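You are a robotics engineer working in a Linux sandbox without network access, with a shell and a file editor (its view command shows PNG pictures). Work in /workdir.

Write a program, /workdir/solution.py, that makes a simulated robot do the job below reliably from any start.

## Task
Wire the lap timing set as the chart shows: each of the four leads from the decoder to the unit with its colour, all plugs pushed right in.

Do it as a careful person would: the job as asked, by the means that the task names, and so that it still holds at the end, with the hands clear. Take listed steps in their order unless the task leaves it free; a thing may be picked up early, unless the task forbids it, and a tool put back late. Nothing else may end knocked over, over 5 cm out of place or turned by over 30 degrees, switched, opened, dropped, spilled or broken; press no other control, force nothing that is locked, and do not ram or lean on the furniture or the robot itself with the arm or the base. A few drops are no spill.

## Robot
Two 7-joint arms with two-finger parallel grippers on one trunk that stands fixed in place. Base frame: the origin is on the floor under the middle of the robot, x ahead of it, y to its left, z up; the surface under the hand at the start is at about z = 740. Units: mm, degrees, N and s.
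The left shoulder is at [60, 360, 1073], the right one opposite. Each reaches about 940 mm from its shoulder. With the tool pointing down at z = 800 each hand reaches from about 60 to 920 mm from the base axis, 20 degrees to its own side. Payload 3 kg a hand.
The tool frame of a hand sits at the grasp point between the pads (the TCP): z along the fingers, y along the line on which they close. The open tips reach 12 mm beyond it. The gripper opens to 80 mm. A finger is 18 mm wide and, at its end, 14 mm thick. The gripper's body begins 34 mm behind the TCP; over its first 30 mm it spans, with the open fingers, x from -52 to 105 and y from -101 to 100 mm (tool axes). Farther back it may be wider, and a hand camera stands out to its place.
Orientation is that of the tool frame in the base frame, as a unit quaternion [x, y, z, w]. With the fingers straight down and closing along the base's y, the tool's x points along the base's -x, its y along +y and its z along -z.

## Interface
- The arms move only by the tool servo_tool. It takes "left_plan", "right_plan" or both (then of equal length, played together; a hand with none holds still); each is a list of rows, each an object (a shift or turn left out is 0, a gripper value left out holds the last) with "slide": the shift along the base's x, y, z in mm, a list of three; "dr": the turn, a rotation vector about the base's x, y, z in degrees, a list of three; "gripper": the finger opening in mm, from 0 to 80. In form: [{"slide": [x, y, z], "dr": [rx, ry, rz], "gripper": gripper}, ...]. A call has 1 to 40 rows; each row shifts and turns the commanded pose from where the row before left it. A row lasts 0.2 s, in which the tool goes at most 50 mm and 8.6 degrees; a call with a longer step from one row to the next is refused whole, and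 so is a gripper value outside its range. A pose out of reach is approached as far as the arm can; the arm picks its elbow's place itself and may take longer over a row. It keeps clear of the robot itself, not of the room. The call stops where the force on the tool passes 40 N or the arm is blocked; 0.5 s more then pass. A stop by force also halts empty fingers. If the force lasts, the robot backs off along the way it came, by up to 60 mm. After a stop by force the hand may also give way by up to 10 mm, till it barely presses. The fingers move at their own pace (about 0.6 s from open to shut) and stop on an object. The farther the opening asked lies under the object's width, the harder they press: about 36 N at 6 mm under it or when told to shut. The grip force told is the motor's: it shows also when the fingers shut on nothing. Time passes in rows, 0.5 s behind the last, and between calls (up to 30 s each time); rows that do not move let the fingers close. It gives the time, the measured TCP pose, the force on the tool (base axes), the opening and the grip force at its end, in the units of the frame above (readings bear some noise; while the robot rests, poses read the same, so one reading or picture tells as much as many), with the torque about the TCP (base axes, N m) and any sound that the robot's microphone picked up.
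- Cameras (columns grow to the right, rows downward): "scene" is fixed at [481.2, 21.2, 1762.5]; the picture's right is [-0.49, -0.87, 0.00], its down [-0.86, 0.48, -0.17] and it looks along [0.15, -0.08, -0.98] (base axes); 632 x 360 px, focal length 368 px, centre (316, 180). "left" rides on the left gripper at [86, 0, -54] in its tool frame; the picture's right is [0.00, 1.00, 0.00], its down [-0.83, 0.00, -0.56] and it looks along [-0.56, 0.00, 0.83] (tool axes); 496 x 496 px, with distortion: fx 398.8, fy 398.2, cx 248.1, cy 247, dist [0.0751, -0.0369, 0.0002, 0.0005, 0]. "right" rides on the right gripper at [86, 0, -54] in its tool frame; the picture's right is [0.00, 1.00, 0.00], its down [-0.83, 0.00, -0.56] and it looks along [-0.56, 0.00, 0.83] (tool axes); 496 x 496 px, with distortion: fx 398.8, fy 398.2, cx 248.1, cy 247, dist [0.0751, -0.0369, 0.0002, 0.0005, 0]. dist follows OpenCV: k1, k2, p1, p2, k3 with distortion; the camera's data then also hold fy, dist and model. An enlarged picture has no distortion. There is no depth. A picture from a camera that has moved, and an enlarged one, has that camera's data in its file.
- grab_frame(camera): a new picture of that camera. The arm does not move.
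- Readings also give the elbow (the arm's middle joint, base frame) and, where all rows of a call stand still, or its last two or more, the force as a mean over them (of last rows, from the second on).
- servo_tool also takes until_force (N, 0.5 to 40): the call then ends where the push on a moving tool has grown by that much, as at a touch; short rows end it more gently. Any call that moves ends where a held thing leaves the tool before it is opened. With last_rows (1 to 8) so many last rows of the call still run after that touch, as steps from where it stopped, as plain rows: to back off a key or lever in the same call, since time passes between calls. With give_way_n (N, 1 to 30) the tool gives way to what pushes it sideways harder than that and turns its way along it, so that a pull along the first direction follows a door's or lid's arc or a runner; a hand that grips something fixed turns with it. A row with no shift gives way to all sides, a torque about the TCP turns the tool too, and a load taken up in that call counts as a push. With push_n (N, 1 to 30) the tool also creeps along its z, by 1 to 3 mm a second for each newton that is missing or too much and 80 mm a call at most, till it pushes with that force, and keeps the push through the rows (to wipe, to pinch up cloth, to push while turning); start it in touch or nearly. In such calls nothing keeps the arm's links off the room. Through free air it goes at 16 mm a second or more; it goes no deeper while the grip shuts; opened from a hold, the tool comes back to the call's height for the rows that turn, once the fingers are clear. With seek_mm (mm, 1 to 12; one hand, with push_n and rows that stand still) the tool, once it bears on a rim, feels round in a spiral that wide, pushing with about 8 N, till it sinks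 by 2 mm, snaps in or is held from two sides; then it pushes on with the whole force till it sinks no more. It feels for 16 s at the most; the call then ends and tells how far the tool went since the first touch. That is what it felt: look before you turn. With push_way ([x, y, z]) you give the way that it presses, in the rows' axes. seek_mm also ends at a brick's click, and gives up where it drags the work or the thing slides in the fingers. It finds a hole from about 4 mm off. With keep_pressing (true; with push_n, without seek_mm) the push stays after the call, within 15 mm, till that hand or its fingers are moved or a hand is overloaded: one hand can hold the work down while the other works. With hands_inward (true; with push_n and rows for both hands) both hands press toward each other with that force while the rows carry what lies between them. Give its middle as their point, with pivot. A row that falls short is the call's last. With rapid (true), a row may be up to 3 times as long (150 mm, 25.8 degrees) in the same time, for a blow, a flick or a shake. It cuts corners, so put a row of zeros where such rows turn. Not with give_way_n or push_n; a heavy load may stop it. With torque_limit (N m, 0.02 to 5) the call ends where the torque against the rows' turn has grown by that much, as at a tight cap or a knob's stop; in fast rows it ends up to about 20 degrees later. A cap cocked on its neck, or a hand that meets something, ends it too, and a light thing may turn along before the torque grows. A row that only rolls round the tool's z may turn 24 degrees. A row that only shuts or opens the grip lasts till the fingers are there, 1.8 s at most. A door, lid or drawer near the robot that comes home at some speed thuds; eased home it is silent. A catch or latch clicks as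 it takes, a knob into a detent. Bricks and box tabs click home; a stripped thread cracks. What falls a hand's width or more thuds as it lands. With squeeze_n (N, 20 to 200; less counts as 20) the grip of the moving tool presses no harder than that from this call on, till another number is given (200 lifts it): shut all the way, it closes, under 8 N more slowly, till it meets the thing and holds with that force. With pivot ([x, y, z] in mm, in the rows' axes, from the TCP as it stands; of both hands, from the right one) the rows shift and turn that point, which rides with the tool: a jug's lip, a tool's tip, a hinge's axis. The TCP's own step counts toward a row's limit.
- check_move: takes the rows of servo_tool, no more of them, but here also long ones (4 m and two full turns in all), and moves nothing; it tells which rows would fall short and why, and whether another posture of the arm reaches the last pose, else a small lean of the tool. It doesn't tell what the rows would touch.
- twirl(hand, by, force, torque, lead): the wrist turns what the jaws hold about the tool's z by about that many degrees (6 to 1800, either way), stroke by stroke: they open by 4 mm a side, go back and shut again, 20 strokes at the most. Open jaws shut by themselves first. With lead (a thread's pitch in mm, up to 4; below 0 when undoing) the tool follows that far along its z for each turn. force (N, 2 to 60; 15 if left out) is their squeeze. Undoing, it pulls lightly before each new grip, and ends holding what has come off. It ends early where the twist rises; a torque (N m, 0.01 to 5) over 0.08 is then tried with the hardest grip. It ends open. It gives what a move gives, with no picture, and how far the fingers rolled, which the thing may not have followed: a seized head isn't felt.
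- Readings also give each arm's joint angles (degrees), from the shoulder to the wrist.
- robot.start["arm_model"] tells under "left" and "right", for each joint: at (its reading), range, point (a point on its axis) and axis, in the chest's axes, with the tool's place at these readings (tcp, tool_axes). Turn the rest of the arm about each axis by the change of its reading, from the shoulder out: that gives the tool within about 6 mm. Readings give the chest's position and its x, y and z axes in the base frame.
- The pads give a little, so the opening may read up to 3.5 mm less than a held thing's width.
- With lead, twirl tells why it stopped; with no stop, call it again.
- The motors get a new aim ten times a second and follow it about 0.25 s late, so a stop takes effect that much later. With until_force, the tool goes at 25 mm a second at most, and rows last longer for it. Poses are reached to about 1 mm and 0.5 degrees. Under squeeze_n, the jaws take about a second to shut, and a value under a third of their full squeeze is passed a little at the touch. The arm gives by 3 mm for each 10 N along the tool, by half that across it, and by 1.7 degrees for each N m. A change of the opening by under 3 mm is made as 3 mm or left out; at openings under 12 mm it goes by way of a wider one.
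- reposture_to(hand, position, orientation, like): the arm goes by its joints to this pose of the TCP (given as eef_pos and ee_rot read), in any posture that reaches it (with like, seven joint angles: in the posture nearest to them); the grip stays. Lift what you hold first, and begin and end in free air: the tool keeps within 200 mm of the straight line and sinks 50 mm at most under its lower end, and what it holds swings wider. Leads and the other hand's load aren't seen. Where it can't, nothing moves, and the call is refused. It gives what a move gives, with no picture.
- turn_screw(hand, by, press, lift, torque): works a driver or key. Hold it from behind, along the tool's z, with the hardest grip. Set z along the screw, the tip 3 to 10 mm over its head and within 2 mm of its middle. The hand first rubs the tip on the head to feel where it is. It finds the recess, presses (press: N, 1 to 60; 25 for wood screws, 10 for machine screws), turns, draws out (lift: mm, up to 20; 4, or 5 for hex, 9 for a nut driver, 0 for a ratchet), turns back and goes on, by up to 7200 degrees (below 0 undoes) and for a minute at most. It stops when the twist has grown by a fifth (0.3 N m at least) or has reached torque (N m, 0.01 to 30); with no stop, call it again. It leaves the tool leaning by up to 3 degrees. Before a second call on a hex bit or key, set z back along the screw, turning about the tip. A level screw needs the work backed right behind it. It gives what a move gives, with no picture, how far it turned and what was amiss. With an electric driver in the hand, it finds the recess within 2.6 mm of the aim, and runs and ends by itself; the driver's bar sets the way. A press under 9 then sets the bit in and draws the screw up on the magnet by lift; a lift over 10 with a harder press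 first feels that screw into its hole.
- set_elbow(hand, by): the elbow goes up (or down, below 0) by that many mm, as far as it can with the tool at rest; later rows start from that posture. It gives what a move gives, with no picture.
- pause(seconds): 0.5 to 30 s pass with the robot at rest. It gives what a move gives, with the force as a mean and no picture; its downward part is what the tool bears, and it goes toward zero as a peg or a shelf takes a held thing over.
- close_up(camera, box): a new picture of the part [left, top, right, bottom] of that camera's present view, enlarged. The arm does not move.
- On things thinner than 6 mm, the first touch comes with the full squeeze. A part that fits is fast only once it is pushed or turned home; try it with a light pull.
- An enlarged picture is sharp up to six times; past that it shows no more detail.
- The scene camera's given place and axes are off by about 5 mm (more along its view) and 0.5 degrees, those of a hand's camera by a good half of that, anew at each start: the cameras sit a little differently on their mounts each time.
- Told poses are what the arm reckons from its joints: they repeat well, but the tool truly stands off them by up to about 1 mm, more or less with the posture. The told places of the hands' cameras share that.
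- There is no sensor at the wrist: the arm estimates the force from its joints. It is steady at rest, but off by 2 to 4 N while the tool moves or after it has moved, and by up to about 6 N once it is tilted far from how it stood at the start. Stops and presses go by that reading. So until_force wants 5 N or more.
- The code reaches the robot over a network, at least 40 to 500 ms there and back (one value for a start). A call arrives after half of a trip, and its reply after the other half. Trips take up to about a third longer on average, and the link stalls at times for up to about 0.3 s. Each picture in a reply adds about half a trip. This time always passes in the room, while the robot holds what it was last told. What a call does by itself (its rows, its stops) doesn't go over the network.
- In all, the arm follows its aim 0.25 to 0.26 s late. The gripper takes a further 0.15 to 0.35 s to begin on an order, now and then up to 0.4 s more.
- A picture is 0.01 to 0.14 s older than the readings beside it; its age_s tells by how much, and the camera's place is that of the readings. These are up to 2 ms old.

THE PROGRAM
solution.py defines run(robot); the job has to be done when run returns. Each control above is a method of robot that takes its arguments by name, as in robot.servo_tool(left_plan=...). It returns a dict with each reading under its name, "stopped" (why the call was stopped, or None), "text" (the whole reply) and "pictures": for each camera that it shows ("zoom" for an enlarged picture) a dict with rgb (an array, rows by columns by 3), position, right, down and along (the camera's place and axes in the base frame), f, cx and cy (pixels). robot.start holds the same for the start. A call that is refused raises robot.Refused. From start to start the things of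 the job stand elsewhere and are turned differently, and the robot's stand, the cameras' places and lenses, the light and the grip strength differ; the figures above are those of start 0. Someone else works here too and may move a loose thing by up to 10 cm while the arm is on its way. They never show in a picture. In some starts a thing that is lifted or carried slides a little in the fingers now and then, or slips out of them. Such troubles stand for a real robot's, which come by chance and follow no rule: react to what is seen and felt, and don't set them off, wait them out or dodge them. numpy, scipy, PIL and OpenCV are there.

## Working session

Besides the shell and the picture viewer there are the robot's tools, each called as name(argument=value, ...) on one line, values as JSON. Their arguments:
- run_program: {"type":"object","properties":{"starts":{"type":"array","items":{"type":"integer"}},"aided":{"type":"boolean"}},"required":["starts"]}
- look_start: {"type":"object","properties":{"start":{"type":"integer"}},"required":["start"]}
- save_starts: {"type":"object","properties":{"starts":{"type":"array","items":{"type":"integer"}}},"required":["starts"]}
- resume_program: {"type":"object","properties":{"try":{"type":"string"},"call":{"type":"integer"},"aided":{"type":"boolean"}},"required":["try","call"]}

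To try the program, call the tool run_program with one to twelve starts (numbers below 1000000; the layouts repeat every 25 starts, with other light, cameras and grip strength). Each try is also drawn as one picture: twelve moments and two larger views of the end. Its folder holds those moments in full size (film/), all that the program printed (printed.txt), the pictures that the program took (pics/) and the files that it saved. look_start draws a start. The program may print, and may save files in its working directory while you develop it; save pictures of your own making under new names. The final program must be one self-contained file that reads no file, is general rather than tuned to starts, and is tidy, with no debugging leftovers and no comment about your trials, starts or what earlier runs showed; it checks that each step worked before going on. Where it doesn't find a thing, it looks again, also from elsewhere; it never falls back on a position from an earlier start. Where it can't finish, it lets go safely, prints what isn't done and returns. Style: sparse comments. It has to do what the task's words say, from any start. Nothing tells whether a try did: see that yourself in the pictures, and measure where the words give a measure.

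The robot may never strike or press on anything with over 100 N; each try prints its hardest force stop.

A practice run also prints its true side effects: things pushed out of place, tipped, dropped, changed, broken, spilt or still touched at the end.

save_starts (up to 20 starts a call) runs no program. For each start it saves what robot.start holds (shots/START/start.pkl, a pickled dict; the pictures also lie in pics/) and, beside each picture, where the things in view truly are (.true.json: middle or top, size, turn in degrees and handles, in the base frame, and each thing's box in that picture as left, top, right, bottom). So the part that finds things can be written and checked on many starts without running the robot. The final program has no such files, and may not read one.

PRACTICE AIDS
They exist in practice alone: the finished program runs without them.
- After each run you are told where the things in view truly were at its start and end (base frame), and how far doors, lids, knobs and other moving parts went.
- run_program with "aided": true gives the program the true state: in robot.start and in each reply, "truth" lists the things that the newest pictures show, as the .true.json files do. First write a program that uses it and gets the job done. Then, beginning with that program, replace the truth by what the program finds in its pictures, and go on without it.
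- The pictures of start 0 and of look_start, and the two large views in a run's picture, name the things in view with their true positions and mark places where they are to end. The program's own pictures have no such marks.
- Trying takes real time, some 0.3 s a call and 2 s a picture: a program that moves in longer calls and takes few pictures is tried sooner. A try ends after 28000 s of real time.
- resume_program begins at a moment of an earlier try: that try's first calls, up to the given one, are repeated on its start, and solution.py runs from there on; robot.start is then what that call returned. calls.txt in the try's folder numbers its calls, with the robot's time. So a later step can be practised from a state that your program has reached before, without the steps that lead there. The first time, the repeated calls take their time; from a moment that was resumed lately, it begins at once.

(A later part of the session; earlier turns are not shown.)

run_program(starts=[111,109,110,114,115,116,117,118,119,122,123,124])

```text
start 111: the program ran to its end; ended at 504 s after 274 calls; force stops 0; side effects: none; picture: runs/020_start111/film.png
truly, at the start (base frame, mm): red lead middle [578.0, -24.0, 743.0]; red plug middle [689.0, 9.0, 746.0], turned -90.0 degrees; red plug middle [693.0, -60.0, 746.0], turned -92.0 degrees; yellow lead middle [450.0, 247.0, 743.0]; yellow plug middle [568.0, 274.0, 746.0], turned -94.0 degrees; yellow plug middle [563.0, 204.0, 746.0], turned -94.0 degrees; blue lead middle [531.0, 59.0, 745.0]; blue plug middle [647.0, 127.0, 746.0], turned -69.0 degrees; blue plug middle [632.0, 62.0, 746.0], turned -63.0 degrees; green lead middle [496.0, -20.0, 744.0]; green plug middle [612.0, -41.0, 746.0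], turned -115.0 degrees; green plug middle [580.0, -104.0, 746.0], turned -119.0 degrees
truly, at the end (base frame, mm): red lead middle [654.0, 183.0, 764.0]; red plug middle [752.0, 300.0, 780.0], turned -90.0 degrees; red plug middle [751.0, 65.0, 779.0], turned -90.0 degrees; yellow lead middle [641.0, 154.0, 759.0]; yellow plug middle [754.0, 200.0, 780.0], turned -90.0 degrees; yellow plug middle [754.0, 105.0, 780.0], turned -90.0 degrees; blue lead middle [641.0, -69.0, 760.0]; blue plug middle [754.0, -15.0, 780.0], turned -90.0 degrees; blue plug middle [754.0, -120.0, 780.0], turned -90.0 degrees; green lead middle [658.0, -100.0, 760.0]; green plug middle [752.0, 25.0, 780.0], turned -90.0 degrees; green plug middle [752.0, -225.0, 780.0], turned -90.0 degrees
All four leads are wired and pushed home.

start 109: the program ran to its end; ended at 392 s after 236 calls; force stops 0; side effects: none; picture: runs/020_start109/film.png
truly, at the start (base frame, mm): red lead middle [600.0, -78.0, 743.0]; red plug middle [707.0, -25.0, 746.0], turned -81.0 degrees; red plug middle [718.0, -95.0, 746.0], turned -81.0 degrees; yellow lead middle [583.0, 273.0, 743.0]; yellow plug middle [704.0, 273.0, 746.0], turned -107.0 degrees; yellow plug middle [683.0, 206.0, 746.0], turned -107.0 degrees; blue lead middle [597.0, 150.0, 743.0]; blue plug middle [715.0, 127.0, 746.0], turned -118.0 degrees; blue plug middle [683.0, 66.0, 746.0], turned -118.0 degrees; green lead middle [521.0, -234.0, 743.0]; green plug middle [634.0, -199.0, 746.0], turned -90.0 degrees; green plug middle [635.0, -269.0, 746.0], turned -90.0 degrees; wiring chart middle [950.0, -5.0, 926.0], turned -90.0 degrees
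truly, at the end (base frame, mm): red lead middle [654.0, 133.0, 765.0]; red plug middle [752.0, 250.0, 780.0], turned -90.0 degrees; red plug middle [752.0, 15.0, 780.0], turned -90.0 degrees; yellow lead middle [641.0, 101.0, 759.0]; yellow plug middle [754.0, 150.0, 780.0], turned -90.0 degrees; yellow plug middle [754.0, 55.0, 780.0], turned -90.0 degrees; blue lead middle [641.0, -119.0, 760.0]; blue plug middle [754.0, -65.0, 780.0], turned -90.0 degrees; blue plug middle [754.0, -169.0, 780.0], turned -90.0 degrees; green lead middle [658.0, -150.0, 760.0]; green plug middle [752.0, -25.0, 780.0], turned -90.0 degrees; green plug middle [752.0, -274.0, 780.0], turned -90.0 degrees
All four leads are wired and pushed home.

start 110: the program ran to its end; ended at 430 s after 248 calls; force stops 0; side effects: none; picture: runs/020_start110/film.png
truly, at the start (base frame, mm): red lead middle [590.0, -92.0, 743.0]; red plug middle [702.0, -53.0, 746.0], turned -88.0 degrees; red plug middle [705.0, -123.0, 746.0], turned -88.0 degrees; yellow lead middle [488.0, 226.0, 743.0]; yellow plug middle [605.0, 257.0, 746.0], turned -92.0 degrees; yellow plug middle [602.0, 187.0, 746.0], turned -92.0 degrees; blue lead middle [528.0, 19.0, 743.0]; blue plug middle [623.0, 93.0, 746.0], turned -69.0 degrees; blue plug middle [648.0, 28.0, 746.0], turned -69.0 degrees; green lead middle [593.0, -209.0, 743.0]; green plug middle [701.0, -159.0, 746.0], turned -82.0 degrees; green plug middle [710.0, -229.0, 746.0], turned -82.0 degrees; wiring chart middle [950.0, 45.0, 926.0], turned -90.0 degrees
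truly, at the end (base frame, mm): red lead middle [654.0, 183.0, 764.0]; red plug middle [752.0, 300.0, 780.0], turned -90.0 degrees; red plug middle [752.0, 65.0, 780.0], turned -90.0 degrees; yellow lead middle [641.0, 155.0, 759.0]; yellow plug middle [754.0, 200.0, 780.0], turned -90.0 degrees; yellow plug middle [754.0, 105.0, 780.0], turned -90.0 degrees; blue lead middle [641.0, -69.0, 760.0]; blue plug middle [754.0, -15.0, 780.0], turned -90.0 degrees; blue plug middle [754.0, -120.0, 780.0], turned -90.0 degrees; green lead middle [658.0, -100.0, 760.0]; green plug middle [752.0, 25.0, 780.0], turned -90.0 degrees; green plug middle [752.0, -225.0, 780.0], turned -90.0 degrees
Trying again: the plug did not enter the green socket of the unit.
All four leads are wired and pushed home.

start 114: the program ran to its end; ended at 446 s after 232 calls; force stops 0; side effects: none; picture: runs/020_start114/film.png
truly, at the start (base frame, mm): red lead middle [558.0, 5.0, 743.0]; red plug middle [677.0, -2.0, 746.0], turned -111.0 degrees; red plug middle [653.0, -67.0, 746.0], turned -111.0 degrees; yellow lead middle [543.0, 210.0, 743.0]; yellow plug middle [657.0, 249.0, 746.0], turned -88.0 degrees; yellow plug middle [660.0, 179.0, 746.0], turned -88.0 degrees; blue lead middle [593.0, 95.0, 743.0]; blue plug middle [708.0, 130.0, 746.0], turned -90.0 degrees; blue plug middle [708.0, 60.0, 746.0], turned -90.0 degrees; green lead middle [542.0, -157.0, 743.0]; green plug middle [660.0, -140.0, 746.0], turned -99.0 degrees; green plug middle [648.0, -209.0, 746.0], turned -99.0 degrees; wiring chart middle [952.0, -17.0, 926.0], turned -89.0 degrees
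truly, at the end (base frame, mm): red lead middle [654.0, 133.0, 765.0]; red plug middle [752.0, 250.0, 780.0], turned -89.0 degrees; red plug middle [752.0, 15.0, 780.0], turned -90.0 degrees; yellow lead middle [641.0, 101.0, 759.0]; yellow plug middle [754.0, 150.0, 780.0], turned -90.0 degrees; yellow plug middle [754.0, 55.0, 780.0], turned -90.0 degrees; blue lead middle [641.0, -118.0, 760.0]; blue plug middle [754.0, -65.0, 780.0], turned -90.0 degrees; blue plug middle [754.0, -170.0, 780.0], turned -90.0 degrees; green lead middle [659.0, -150.0, 760.0]; green plug middle [752.0, -24.0, 780.0], turned -90.0 degrees; green plug middle [752.0, -275.0, 780.0], turned -90.0 degrees
All four leads are wired and pushed home.

start 115: the program ran to its end; ended at 367 s after 230 calls; force stops 0; side effects: none; picture: runs/020_start115/film.png
truly, at the start (base frame, mm): red lead middle [578.0, -53.0, 743.0]; red plug middle [697.0, -48.0, 746.0], turned -104.0 degrees; red plug middle [680.0, -115.0, 746.0], turned -104.0 degrees; yellow lead middle [505.0, 259.0, 743.0]; yellow plug middle [624.0, 277.0, 746.0], turned -99.0 degrees; yellow plug middle [614.0, 208.0, 746.0], turned -99.0 degrees; blue lead middle [551.0, 106.0, 743.0]; blue plug middle [668.0, 79.0, 746.0], turned -120.0 degrees; blue plug middle [633.0, 18.0, 746.0], turned -120.0 degrees; green lead middle [604.0, -341.0, 743.0]; green plug middle [676.0, -247.0, 746.0], turned -54.0 degrees; green plug middle [716.0, -304.0, 746.0], turned -54.0 degrees; wiring chart middle [950.0, -5.0, 926.0], turned -90.0 degrees
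truly, at the end (base frame, mm): red lead middle [654.0, 133.0, 764.0]; red plug middle [752.0, 250.0, 780.0], turned -90.0 degrees; red plug middle [752.0, 15.0, 780.0], turned -90.0 degrees; yellow lead middle [641.0, 101.0, 759.0]; yellow plug middle [754.0, 150.0, 780.0], turned -90.0 degrees; yellow plug middle [754.0, 55.0, 780.0], turned -90.0 degrees; blue lead middle [641.0, -118.0, 760.0]; blue plug middle [754.0, -65.0, 780.0], turned -90.0 degrees; blue plug middle [754.0, -170.0, 780.0], turned -90.0 degrees; green lead middle [658.0, -150.0, 759.0]; green plug middle [751.0, -25.0, 780.0], turned -90.0 degrees; green plug middle [752.0, -274.0, 780.0], turned -90.0 degrees
All four leads are wired and pushed home.

start 116: the program ran to its end; ended at 510 s after 258 calls; force stops 0; side effects: none; picture: runs/020_start116/film.png
truly, at the start (base frame, mm): red lead middle [592.0, 23.0, 743.0]; red plug middle [695.0, 82.0, 746.0], turned -77.0 degrees; red plug middle [710.0, 14.0, 746.0], turned -77.0 degrees; yellow lead middle [529.0, 397.0, 743.0]; yellow plug middle [649.0, 380.0, 746.0], turned -115.0 degrees; yellow plug middle [619.0, 317.0, 746.0], turned -115.0 degrees; blue lead middle [596.0, 240.0, 743.0]; blue plug middle [716.0, 229.0, 746.0], turned -113.0 degrees; blue plug middle [689.0, 164.0, 746.0], turned -113.0 degrees; green lead middle [569.0, -77.0, 743.0]; green plug middle [685.0, -55.0, 746.0], turned -96.0 degrees; green plug middle [678.0, -124.0, 746.0], turned -96.0 degrees
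truly, at the end (base frame, mm): red lead middle [653.0, 232.0, 764.0]; red plug middle [752.0, 350.0, 780.0], turned -89.0 degrees; red plug middle [751.0, 115.0, 779.0], turned -90.0 degrees; yellow lead middle [641.0, 201.0, 759.0]; yellow plug middle [754.0, 250.0, 780.0], turned -90.0 degrees; yellow plug middle [754.0, 155.0, 780.0], turned -90.0 degrees; blue lead middle [641.0, -18.0, 760.0]; blue plug middle [754.0, 35.0, 780.0], turned -90.0 degrees; blue plug middle [753.0, -70.0, 780.0], turned -90.0 degrees; green lead middle [658.0, -50.0, 760.0]; green plug middle [751.0, 75.0, 780.0], turned -90.0 degrees; green plug middle [752.0, -175.0, 780.0], turned -90.0 degrees
Trying again: the plug did not enter the green socket of the unit.
All four leads are wired and pushed home.

start 117: the program ran to its end; ended at 395 s after 224 calls; force stops 0; side effects: none; picture: runs/020_start117/film.png
truly, at the start (base frame, mm): red lead middle [594.0, -131.0, 743.0]; red plug middle [688.0, -62.0, 746.0], turned -69.0 degrees; red plug middle [714.0, -127.0, 746.0], turned -69.0 degrees; yellow lead middle [561.0, 283.0, 743.0]; yellow plug middle [680.0, 301.0, 746.0], turned -99.0 degrees; yellow plug middle [670.0, 232.0, 746.0], turned -99.0 degrees; blue lead middle [542.0, 59.0, 743.0]; blue plug middle [661.0, 76.0, 746.0], turned -99.0 degrees; blue plug middle [650.0, 7.0, 746.0], turned -99.0 degrees; green lead middle [491.0, -278.0, 743.0]; green plug middle [569.0, -189.0, 746.0], turned -58.0 degrees; green plug middle [605.0, -248.0, 746.0], turned -58.0 degrees; wiring chart middle [955.0, 6.0, 926.0], turned -90.0 degrees
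truly, at the end (base frame, mm): red lead middle [654.0, 135.0, 765.0]; red plug middle [752.0, 250.0, 780.0], turned -90.0 degrees; red plug middle [752.0, 15.0, 780.0], turned -90.0 degrees; yellow lead middle [641.0, 100.0, 759.0]; yellow plug middle [754.0, 150.0, 780.0], turned -90.0 degrees; yellow plug middle [754.0, 55.0, 780.0], turned -90.0 degrees; blue lead middle [641.0, -119.0, 760.0]; blue plug middle [754.0, -64.0, 780.0], turned -90.0 degrees; blue plug middle [754.0, -170.0, 780.0], turned -90.0 degrees; green lead middle [658.0, -150.0, 760.0]; green plug middle [752.0, -24.0, 780.0], turned -90.0 degrees; green plug middle [752.0, -275.0, 780.0], turned -90.0 degrees
All four leads are wired and pushed home.

start 118: the program ran to its end; ended at 489 s after 271 calls; force stops 0; side effects: none; picture: runs/020_start118/film.png
truly, at the start (base frame, mm): red lead middle [600.0, -230.0, 745.0]; red plug middle [714.0, -205.0, 746.0], turned -94.0 degrees; red plug middle [709.0, -275.0, 746.0], turned -94.0 degrees; yellow lead middle [588.0, 131.0, 743.0]; yellow plug middle [682.0, 207.0, 746.0], turned -68.0 degrees; yellow plug middle [708.0, 142.0, 746.0], turned -68.0 degrees; blue lead middle [535.0, -109.0, 744.0]; blue plug middle [633.0, -31.0, 746.0], turned -67.0 degrees; blue plug middle [649.0, -98.0, 746.0], turned -67.0 degrees; green lead middle [478.0, -193.0, 744.0]; green plug middle [595.0, -197.0, 746.0], turned -106.0 degrees; green plug middle [576.0, -261.0, 746.0], turned -109.0 degrees
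truly, at the end (base frame, mm): red lead middle [654.0, 33.0, 764.0]; red plug middle [752.0, 150.0, 780.0], turned -90.0 degrees; red plug middle [752.0, -85.0, 780.0], turned -90.0 degrees; yellow lead middle [641.0, 0.0, 759.0]; yellow plug middle [754.0, 50.0, 780.0], turned -90.0 degrees; yellow plug middle [754.0, -45.0, 780.0], turned -90.0 degrees; blue lead middle [641.0, -221.0, 760.0]; blue plug middle [753.0, -165.0, 780.0], turned -90.0 degrees; blue plug middle [754.0, -270.0, 780.0], turned -90.0 degrees; green lead middle [657.0, -250.0, 764.0]; green plug middle [752.0, -125.0, 780.0], turned -90.0 degrees; green plug middle [751.0, -375.0, 780.0], turned -90.0 degrees
Trying again: the plug did not enter the blue socket of the unit.
All four leads are wired and pushed home.

start 119: the program ran to its end; ended at 482 s after 256 calls; force stops 0; side effects: none; picture: runs/020_start119/film.png
truly, at the start (base frame, mm): red lead middle [592.0, -116.0, 743.0]; red plug middle [675.0, -31.0, 746.0], turned -61.0 degrees; red plug middle [709.0, -92.0, 746.0], turned -61.0 degrees; yellow lead middle [485.0, 81.0, 744.0]; yellow plug middle [586.0, 150.0, 746.0], turned -70.0 degrees; yellow plug middle [603.0, 88.0, 747.0], turned -71.0 degrees; blue lead middle [589.0, 77.0, 743.0]; blue plug middle [710.0, 89.0, 746.0], turned -102.0 degrees; blue plug middle [695.0, 20.0, 746.0], turned -100.0 degrees; green lead middle [487.0, -246.0, 743.0]; green plug middle [596.0, -200.0, 746.0], turned -84.0 degrees; green plug middle [603.0, -269.0, 746.0], turned -84.0 degrees
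truly, at the end (base frame, mm): red lead middle [655.0, 133.0, 760.0]; red plug middle [752.0, 250.0, 780.0], turned -90.0 degrees; red plug middle [752.0, 15.0, 780.0], turned -90.0 degrees; yellow lead middle [641.0, 101.0, 760.0]; yellow plug middle [754.0, 150.0, 780.0], turned -90.0 degrees; yellow plug middle [754.0, 55.0, 780.0], turned -90.0 degrees; blue lead middle [641.0, -119.0, 760.0]; blue plug middle [754.0, -65.0, 780.0], turned -90.0 degrees; blue plug middle [754.0, -169.0, 780.0], turned -90.0 degrees; green lead middle [658.0, -150.0, 760.0]; green plug middle [752.0, -24.0, 780.0], turned -90.0 degrees; green plug middle [752.0, -274.0, 780.0], turned -90.0 degrees
All four leads are wired and pushed home.

start 122: the program ran to its end; ended at 633 s after 293 calls; force stops 0; side effects: none; picture: runs/020_start122/film.png
truly, at the start (base frame, mm): red lead middle [567.0, -73.0, 743.0]; red plug middle [683.0, -46.0, 746.0], turned -94.0 degrees; red plug middle [678.0, -116.0, 746.0], turned -94.0 degrees; yellow lead middle [468.0, 135.0, 743.0]; yellow plug middle [585.0, 168.0, 746.0], turned -91.0 degrees; yellow plug middle [583.0, 98.0, 746.0], turned -91.0 degrees; blue lead middle [582.0, 68.0, 744.0]; blue plug middle [700.0, 81.0, 746.0], turned -101.0 degrees; blue plug middle [687.0, 13.0, 746.0], turned -101.0 degrees; green lead middle [492.0, -259.0, 743.0]; green plug middle [589.0, -191.0, 746.0], turned -72.0 degrees; green plug middle [611.0, -257.0, 746.0], turned -72.0 degrees
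truly, at the end (base frame, mm): red lead middle [654.0, 132.0, 764.0]; red plug middle [752.0, 250.0, 779.0], turned -90.0 degrees; red plug middle [752.0, 15.0, 780.0], turned -90.0 degrees; yellow lead middle [641.0, 103.0, 759.0]; yellow plug middle [754.0, 150.0, 780.0], turned -90.0 degrees; yellow plug middle [754.0, 55.0, 780.0], turned -90.0 degrees; blue lead middle [642.0, -118.0, 759.0]; blue plug middle [753.0, -65.0, 780.0], turned -90.0 degrees; blue plug middle [753.0, -170.0, 780.0], turned -90.0 degrees; green lead middle [658.0, -150.0, 760.0]; green plug middle [752.0, -25.0, 780.0], turned -90.0 degrees; green plug middle [752.0, -275.0, 780.0], turned -90.0 degrees
All four leads are wired and pushed home.

start 123: the program ran to its end; ended at 516 s after 294 calls; force stops 0; side effects: none; picture: runs/020_start123/film.png
truly, at the start (base frame, mm): red lead middle [558.0, -60.0, 743.0]; red plug middle [675.0, -72.0, 746.0], turned -114.0 degrees; red plug middle [647.0, -136.0, 746.0], turned -114.0 degrees; yellow lead middle [602.0, 207.0, 743.0]; yellow plug middle [713.0, 255.0, 746.0], turned -84.0 degrees; yellow plug middle [721.0, 185.0, 746.0], turned -84.0 degrees; blue lead middle [528.0, 82.0, 743.0]; blue plug middle [648.0, 72.0, 746.0], turned -112.0 degrees; blue plug middle [622.0, 7.0, 746.0], turned -112.0 degrees; green lead middle [466.0, -118.0, 743.0]; green plug middle [583.0, -97.0, 746.0], turned -97.0 degrees; green plug middle [574.0, -167.0, 746.0], turned -97.0 degrees
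truly, at the end (base frame, mm): red lead middle [654.0, 131.0, 764.0]; red plug middle [752.0, 250.0, 780.0], turned -90.0 degrees; red plug middle [752.0, 15.0, 780.0], turned -90.0 degrees; yellow lead middle [641.0, 101.0, 759.0]; yellow plug middle [754.0, 150.0, 780.0], turned -90.0 degrees; yellow plug middle [754.0, 55.0, 780.0], turned -90.0 degrees; blue lead middle [641.0, -114.0, 760.0]; blue plug middle [754.0, -64.0, 780.0], turned -90.0 degrees; blue plug middle [754.0, -170.0, 780.0], turned -90.0 degrees; green lead middle [658.0, -149.0, 759.0]; green plug middle [752.0, -24.0, 780.0], turned -90.0 degrees; green plug middle [752.0, -274.0, 780.0], turned -90.0 degrees
All four leads are wired and pushed home.

start 124: the program ran to its end; ended at 547 s after 275 calls; force stops 0; side effects: none; picture: runs/020_start124/film.png
truly, at the start (base frame, mm): red lead middle [605.0, -172.0, 743.0]; red plug middle [720.0, -140.0, 746.0], turned -91.0 degrees; red plug middle [718.0, -210.0, 746.0], turned -91.0 degrees; yellow lead middle [519.0, 173.0, 743.0]; yellow plug middle [638.0, 175.0, 746.0], turned -106.0 degrees; yellow plug middle [621.0, 103.0, 747.0], turned -110.0 degrees; blue lead middle [576.0, 66.0, 743.0]; blue plug middle [688.0, 22.0, 746.0], turned -129.0 degrees; blue plug middle [645.0, -33.0, 746.0], turned -128.0 degrees; green lead middle [584.0, -449.0, 743.0]; green plug middle [659.0, -357.0, 746.0], turned -56.0 degrees; green plug middle [697.0, -416.0, 746.0], turned -56.0 degrees
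truly, at the end (base frame, mm): red lead middle [655.0, 33.0, 760.0]; red plug middle [752.0, 150.0, 780.0], turned -90.0 degrees; red plug middle [752.0, -85.0, 780.0], turned -90.0 degrees; yellow lead middle [641.0, 1.0, 760.0]; yellow plug middle [754.0, 50.0, 780.0], turned -90.0 degrees; yellow plug middle [754.0, -45.0, 780.0], turned -90.0 degrees; blue lead middle [641.0, -218.0, 760.0]; blue plug middle [754.0, -164.0, 780.0], turned -90.0 degrees; blue plug middle [754.0, -270.0, 780.0], turned -90.0 degrees; green lead middle [659.0, -250.0, 760.0]; green plug middle [752.0, -125.0, 780.0], turned -90.0 degrees; green plug middle [752.0, -375.0, 780.0], turned -90.0 degrees
Trying again: the right hand fell short.
Trying again: the right hand fell short.
Trying again: the right hand fell short.
All four leads are wired and pushed home.
```

```bash
cd /workdir && python rep.py 020 122:0-19 | sed 's/\( p[rygb]\)\{8\} =>/ P8 =>/' | cut -c1-330; f(){ sed 's/ j \[[^]]*\] ely [-0-9]*//' | cut -c1-200; }; for s in 110 116 118; do grep -B22 'did not enter' runs/020_start$s/log.txt | grep -A22 '^seen' | grep -v 'g 27\|g 26\|^grasp' | f | head -16; echo; done; grep -B7 -m1 'fell short' runs/020_start124/log.txt | cut -c1-300; grep -h 'leant\|blocked\|reach\|hardest' runs/020*/log.txt | cut -c1-250 | head
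```

```text
109: tr G G rb B B Y Y R R P8 => All four lea
110: tb Y Y rr R R G[the plug did not enter the green socket of th] G G B B P8 => All four lea
111: tb Y Y tg^ tb tb^ rr R R G G B B P8 => All four lea
114: tr G G rb B B Y Y R R P8 => All four lea
115: tr G G B B Y Y R R P8 => All four lea
116: tr G[the plug did not enter the green socket of th] G G rb B B Y Y R R P8 => All four lea
117: tr G G B B Y Y R R P8 => All four lea
118: tr^ G G B{nosnap}[the plug did not enter the blue socket of the] B B Y Y R rr rr R P8 => All four lea
119: ty^ tb rr R tb R G G B B Y Y P8 => All four lea
122: tb^ Y Y rr R R G G rb B rb rb B{nosnap} pg P8 => All four lea
123: tr^ G G B B Y{nosnap} py Y rr rr rr rr R rr R P8 => All four lea
124: tr G G ty ty B B R R Y Y{reach}{reach}{reach}[the right hand fell short] Y{reach}{reach}{reach}[the right hand fell short] Y{reach}{reach}{reach}[the right hand fell short] ry Y P8 => All four lea
seen Plug('green', ([ 710.1, -229. , 746.5]), yaw=7.31, roll=0.0, misfit=0.02)
  t192.8 r [ 703.5 -229.8 756.5] F [ 0.5 -0.9 -1.7] g 15.4 28.2 
  t195.2 r [ 720.7 -226. 778.3] F [ 0.1 0. -2.2] g 14.7 27.8 
fit [ 1.5 -0. -6.5 23. ] 0.04
held -6.15 22.97 socket [-0. 0.2 -0.2] 0.98
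  t196.9 r [ 695.3 -226.4 779.1] F [ 1.8 0. -1.2] g 14.7 28.2 
put down Plug('green', ([ 675.4, -225.9, 746.5]), yaw=-4.43, roll=0.0, misfit=0.0)
  t198.8 r [ 675.9 -225.9 770.1] F [ 1.3 -0.8 -0.7] g 14.7 28.5 
  t200.3 r [ 676. -226. 766.2] F [ 0.8 -0.3 0. ] g 14.7 27.9 ["stopped in row 4 (right hand): the force on the tool changed by as much as was asked; the commanded pose now lies on the row's line, as f
  t201.5 r [ 675.6 -226. 766.2] F [ 0.5 -0.4 -0.9] g 23.7 0.1 
!! MISHAP the plug did not enter the green socket of the unit

seen Plug('green', ([ 678.4, -124.8, 746.5]), yaw=-6.48, roll=0.0, misfit=0.02)
  t52.4 r [ 671. -124.9 756.8] F [ 0.2 -1.3 1. ] g 15.0 40.9 
  t55.5 r [ 721.2 -176.4 778.8] F [ 0.5 -0.7 2.2] g 14.8 40.6 
fit [ 2.2 0.1 -3.3 18.8] 0.08
held -2.79 18.84 socket [-0. 2.2 0.3] 0.98
  t57.6 r [ 696.9 -176.3 778.2] F [1. 0.5 1.4] g 14.8 41.1 
put down Plug('green', ([ 676.8, -174.8, 746.5]), yaw=-10.09, roll=0.0, misfit=0.0)
  t59.9 r [ 676.7 -174.9 770.8] F [-0.4 0.8 1.2] g 14.6 41.5 
  t61.9 r [ 676.8 -175. 762.9] F [-0.4 -0.5 1.9] g 14.6 40.9 ["stopped in row 4 (right hand): the force on the tool changed by as much as was asked; the commanded pose now lies on the row's line, as f
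  t63.6 r [ 676.8 -175.1 762.8] F [ 0.1 -0.4 1.2] g 23.6 0.1 
!! MISHAP the plug did not enter the green socket of the unit


  t334.5 l [ 500.3 86.2 1149.9] F [-2.9 -5. 0. ] g 79.9 0.0 j [41, 5, -14, 98, 11, 96, 26] ely 304 
scene 10 y -H (542,211,94,0.07) L388 u
plan [('y', 0.0, None)]
== seat Plug('yellow', ([542.8, 211.6, 746.5]), yaw=94.52, roll=0.0, misfit=0.06) yellow socket of the unit [763.1 49.4 780. ] right
  t342.6 r [534.3 103.1 937.2] F [-0.3 0.9 0.2] g 27.0 0.0 j [32, 35, 17, 89, -16, 69, -20] ely 389 ['right hand out of reach, approached as far as the arm can: row 14 (row 14: the arm would meet the other arm; short by 35.0 mm and 6.0 degrees)']
  t343.6 r [534.7 103.6 937.1] F [0.6 0.1 0.9] g 27.0 0.1 j [32, 35, 17, 88, -16, 69, -21] ely 389 ['right hand out of reach, approached as far as the arm can: row 1 (row 1: the arm would meet the other arm; short by 13.0 mm and 3.0 degrees)']
  t344.7 r [534.8 103.5 937. ] F [0.6 0.3 0.6] g 27.0 0.0 j [32, 35, 17, 88, -16, 69, -21] ely 389 ['right hand out of reach, approached as far as the arm can: row 1 (row 1: the arm would meet the other arm; short by 13.0 mm and 3.0 degrees)']
!! MISHAP the right hand fell short
  t342.6 r [534.3 103.1 937.2] F [-0.3 0.9 0.2] g 27.0 0.0 j [32, 35, 17, 89, -16, 69, -20] ely 389 ['right hand out of reach, approached as far as the arm can: row 14 (row 14: the arm would meet the other arm; short by 35.0 mm and 6.0 degrees)']
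  t343.6 r [534.7 103.6 937.1] F [0.6 0.1 0.9] g 27.0 0.1 j [32, 35, 17, 88, -16, 69, -21] ely 389 ['right hand out of reach, approached as far as the arm can: row 1 (row 1: the arm would meet the other arm; short by 13.0 mm and 3.0 degrees)']
  t344.7 r [534.8 103.5 937. ] F [0.6 0.3 0.6] g 27.0 0.0 j [32, 35, 17, 88, -16, 69, -21] ely 389 ['right hand out of reach, approached as far as the arm can: row 1 (row 1: the arm would meet the other arm; short by 13.0 mm and 3.0 degrees)']
  t356.6 r [533.3 101.9 937.7] F [ 0. -0.6 1.1] g 27.0 0.1 j [31, 34, 18, 89, -16, 69, -20] ely 389 ['right hand out of reach, approached as far as the arm can: row 14 (row 14: the arm would meet the other arm; short by 35.0 mm and 6.0 degrees)']
  t357.6 r [533. 103.2 936.9] F [ 0.5 -0.9 1. ] g 27.0 0.1 j [31, 35, 18, 89, -16, 69, -20] ely 390 ['right hand out of reach, approached as far as the arm can: row 1 (row 1: the arm would meet the other arm; short by 13.0 mm and 3.0 degrees)']
  t358.7 r [532.9 103.1 937. ] F [ 0.4 -1. 1. ] g 27.0 0.1 j [31, 35, 18, 89, -16, 69, -20] ely 390 ['right hand out of reach, approached as far as the arm can: row 1 (row 1: the arm would meet the other arm; short by 13.0 mm and 3.0 degrees)']
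  t369.3 r [533.7 103.2 936.8] F [ 0.7 -0.2 0.5] g 27.3 0.0 j [32, 34, 17, 89, -16, 68, -20] ely 391 ['right hand out of reach, approached as far as the arm can: row 14 (row 14: the arm would meet the other arm; short by 35.0 mm and 6.0 degrees)']
  t370.3 r [533.9 103.1 937.1] F [ 0.7 -0.1 0.5] g 27.3 0.1 j [32, 34, 17, 89, -15, 68, -20] ely 391 ['right hand out of reach, approached as far as the arm can: row 1 (row 1: the arm would meet the other arm; short by 13.0 mm and 3.0 degrees)']
  t371.3 r [533.9 103.1 937.1] F [ 0.6 -0.1 0.3] g 27.3 0.0 j [32, 34, 17, 89, -15, 68, -20] ely 391 ['right hand out of reach, approached as far as the arm can: row 1 (row 1: the arm would meet the other arm; short by 13.0 mm and 3.0 degrees)']
```

View /workdir/v/a.png

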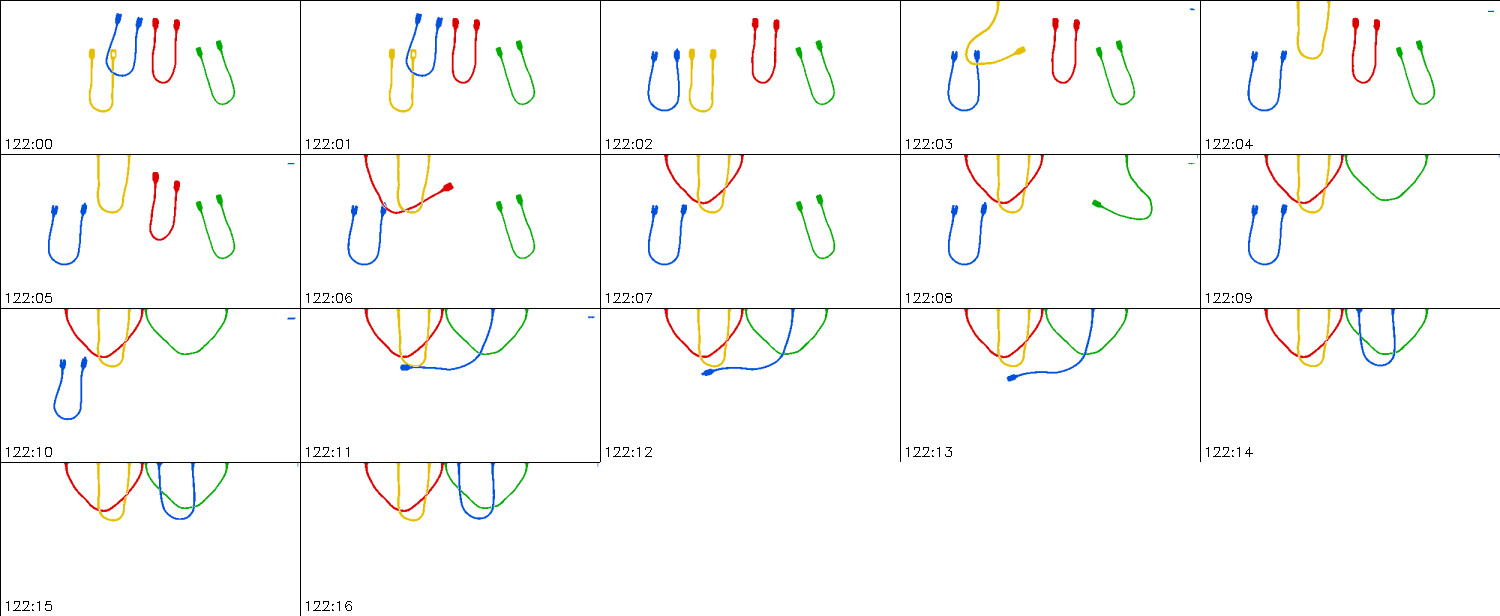

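View /workdir/runs/020_start122/film.png

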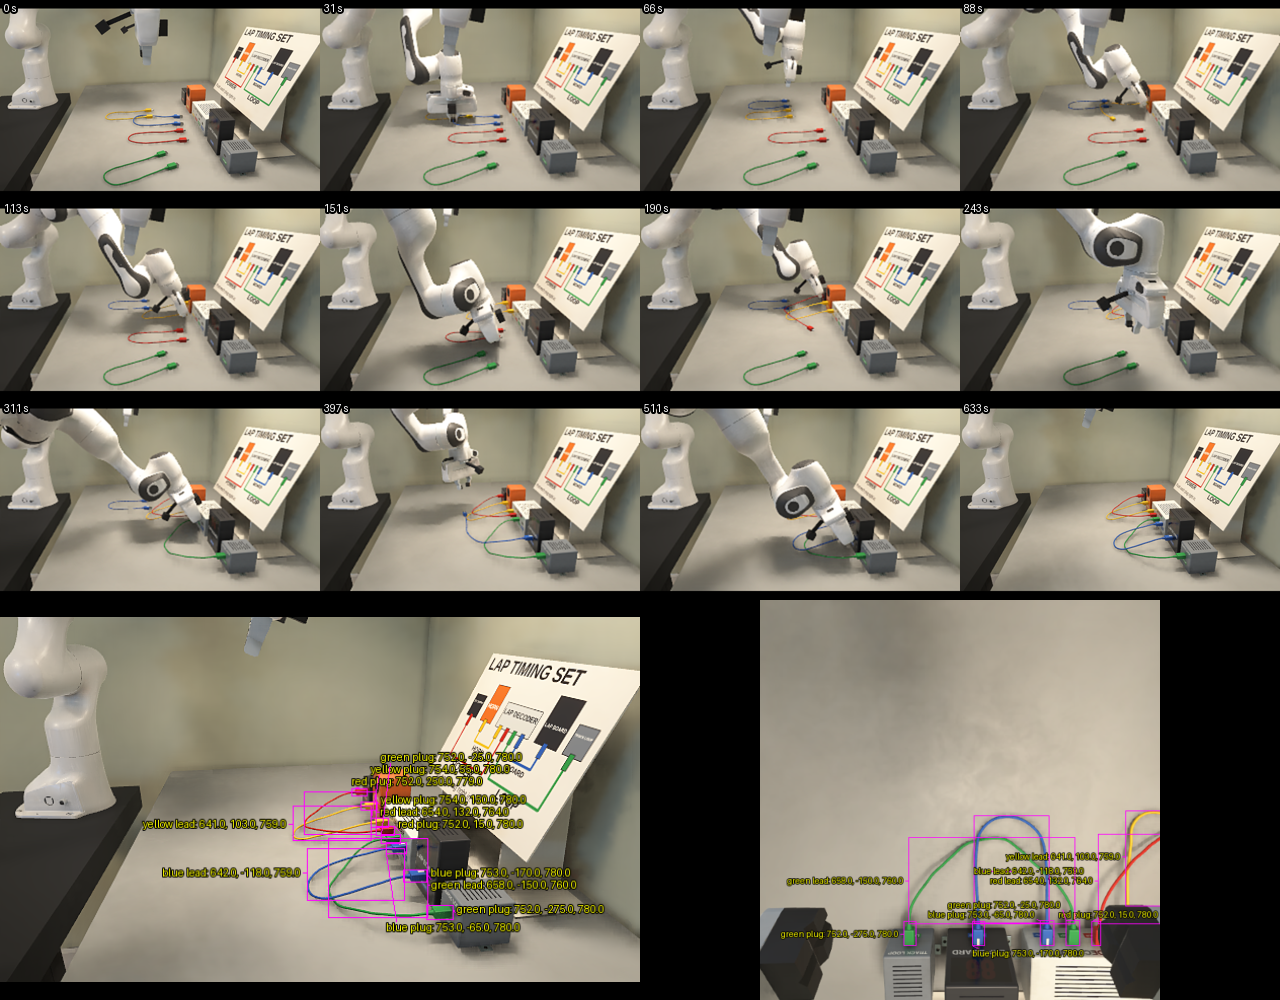

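```bash
cd /workdir && f(){ sed 's/ j \[[^]]*\] ely [-0-9]*//' | cut -c1-150; }; for s in 118 122 123; do awk '/^seen/{b=""} {b=b"\n"$0} /^depth.*False/{print b}' runs/020_start$s/log.txt | grep -v 'g 27\|g 26\|^grasp\|^$' | f | head -20; echo; done; grep -E '^(== |scene)' runs/020_start123/log.txt | sed -n 15,28p | sed 's/Plug//g; s/roll=0.0, //g; s/misfit=[0-9.]*//g; s/, 746.5//g; s/Grasp//g' | cut -c1-260; python rep.py 020 123:7-14 118:8-12 111:2-8 >/dev/null
```

```text
seen Plug('blue', ([677.2, -73.9, 746.5]), yaw=71.38, roll=0.0, misfit=0.02)
  t114.4 r [674. -83.8 772.4] F [-1.2 -0.5 -0.6] g 29.8 0.0 
  t116.4 r [673.7 -83.8 756.3] F [ 0.3 1.2 -2.4] g 29.8 0.0 
  t117.6 r [673.7 -83.8 756.3] F [ 0.3 1.1 -2.6] g 15.4 28.8 
  t121.5 r [ 714.4 -270. 778.2] F [-1.4 1.2 -0.2] g 15.0 29.1 
fit [3. 0.2 1. 5.8] 0.10
held 1.26 5.81 socket [-0. 0.8 0.1] 0.79
  t122.6 r [ 724.5 -269.1 786.7] F [-1.6 2.1 0.4] g 15.0 28.9 
  t123.4 r [ 724. -269.4 785.4] F [-1.2 1.6 0.5] g 15.0 29.3 
  t124.3 r [ 724. -269.2 785.5] F [-1.2 1.4 0.3] g 15.0 28.8 
touch at [ 730.5 -269.3 785.9]
  t125.9 r [ 733. -269.3 786.2] F [-14.8 1. 3.5] g 15.0 28.9 
  t126.9 r [ 733.4 -269.3 786.2] F [-25.1 0.6 5.1] g 15.0 28.7 
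  t127.7 r [ 733.5 -269.3 786. ] F [-3.8 2.6 0. ] g 15.0 28.5 
  t144.9 r [ 735.7 -270.2 788. ] F [-4.2 0.8 5.3] g 15.4 28.9 ['the right tool went since the first touch: [2.2, -0.7, 1.9]']
  t146.2 r [ 736.2 -270.1 787.2] F [-23.7 -0.4 6.6] g 15.4 29.1 
depth 5.73 home False

seen Plug('blue', ([528. , 105. , 746.5]), yaw=109.15, roll=0.0, misfit=0.02)
  t463.5 r [530.1 97.8 756.6] F [1.5 2. 0.3] g 15.2 29.1 
  t468.8 r [714.6 -65.3 778.3] F [ 0.8 0. -0.2] g 15.2 28.6 
fit [-0.9 0. -0. 2. ] 0.09
held -0.20 2.02 socket [0. 0.7 0. ] 0.99
  t470.9 r [726. -65.4 789.5] F [ 1.4 -0.4 -0.2] g 15.2 28.9 
  t472.0 r [725.9 -65.5 789.4] F [ 1. 0.1 -0.3] g 15.2 29.7 
  t473.1 r [724.4 -64.9 789.2] F [1.1 0.4 0.5] g 15.2 28.6 
touch at [731.3 -65.2 789.4]
  t475.0 r [735. -65. 790.2] F [-7.3 -2.2 1.8] g 15.2 29.3 
  t476.3 r [737.5 -65. 790.3] F [-15.6 -3.3 3.8] g 15.2 28.8 
  t477.4 r [737.7 -65. 790.4] F [-21.8 -2.4 4.8] g 15.2 29.3 
depth 6.40 home False

seen Plug('yellow', ([719.1, 186.9, 746.5]), yaw=7.04, roll=0.0, misfit=0.06)
  t180.2 l [711.6 184.6 756.2] F [ 0.1 -2.2 1.5] g 15.1 28.0 
  t183.4 l [715. 58.1 778. ] F [ 1.6 -1.8 0.4] g 15.1 28.1 
fit [ 0.4 -0.1 -0.6 2.4] 0.07
held -0.56 2.42 socket [ 0. -1.4 -0.6] 0.99
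  t184.6 l [724.6 56. 789.1] F [ 0.3 -2.1 1.4] g 15.1 27.5 
touch at [730.6 56.2 788.6]
  t186.2 l [735.8 55.7 788.5] F [-5.6 -0.5 1.1] g 15.1 27.6 
  t187.4 l [738.7 55.7 788.5] F [-11.9 -0.1 3.2] g 15.1 28.0 
  t188.4 l [740. 55.6 789. ] F [-19.2 0.5 4.8] g 15.1 28.2 
  t189.2 l [741. 55.5 789.1] F [-22.3 1.5 3.7] g 15.1 27.9 
depth 10.35 home False

scene 7 r -- (576,-244,-5,0.04) (575,-325,4,0.03) L372 u | y -H (713,254,32,0.07) L388 u
== seat ('yellow', ([713.6, 254.9]), yaw=32.05, ) yellow socket of the unit [765.2 152.1 780. ] left
scene 8 r -- (577,-244,-5,0.03) (575,-325,4,0.03) L372 u
== relay ('red', ([ 575.6, -325.1]), yaw=4.90, ) ('red', ([ 647.6, -349.1]), yaw=-0.0, ) True ((right, ([ 575.6, -325.1, 755. ]), yaw=4.90, tilt=0, gap=27.0, cost=0.0), (right, ([ 647.6, -349.1, 756. ]), yaw=0.0, tilt=0, gap=24.0, cost=0.0), True)
scene 9 r -- (581,-242,16,0.03) (646,-349,0,0.04) L376 u
== relay ('red', ([ 646.4, -349.8]), yaw=-0.99, ) ('red', ([ 682.4, -445.8]), yaw=-0.0, ) True ((right, ([ 646.4, -349.8, 755. ]), yaw=-0.99, tilt=0, gap=27.0, cost=0.0), (right, ([ 682.4, -445.8, 756. ]), yaw=0.0, tilt=0, gap=24.0, cost=0.07), True)
scene 10 r -- (585,-241,50,0.03) (680,-446,-2,0.03) L376 u
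== relay ('red', ([ 585.5, -241.2]), yaw=50.13, ) ('red', ([ 561.5, -205.2]), yaw=63.01, ) False ((right, ([ 585.5, -241.2, 755. ]), yaw=50.13, tilt=0, gap=27.0, cost=0.0), (right, ([ 561.5, -205.2, 756. ]), yaw=63.01, tilt=0, gap=24.0, cost=0.0), True)
scene 11 r -- (561,-206,63,0.03) (681,-445,-9,0.04) L376 u
== relay ('red', ([ 561.8, -206.2]), yaw=63.45, ) ('red', ([ 549.8, -182.2]), yaw=70.64, ) False ((right, ([ 561.8, -206.2, 756. ]), yaw=63.45, tilt=25, gap=27.0, cost=0.27), (right, ([ 549.8, -182.2, 757. ]), yaw=70.64, tilt=25, gap=24.0, cost=0.49), True)
scene 12 r -- (549,-182,70,0.03) (681,-444,-15,0.03) L376 u
== seat ('red', ([ 549.7, -182.7]), yaw=70.04, ) red socket of the unit [765.1 252. 780. ] left
scene 13 r H- (594,-105,-111,0.05) L384 u
== relay ('red', ([ 594.5, -105.2]), yaw=-111.34, ) ('red', ([618.5, -57.2]), yaw=-79.66, ) False ((left, ([613.8, -44.7, 754. ]), yaw=-97.41, tilt=25, gap=16.0, cost=0.26), (left, ([607.2, 4.8, 755. ]), yaw=-79.66, tilt=25, gap=24.0, cost=0.0), False)
```

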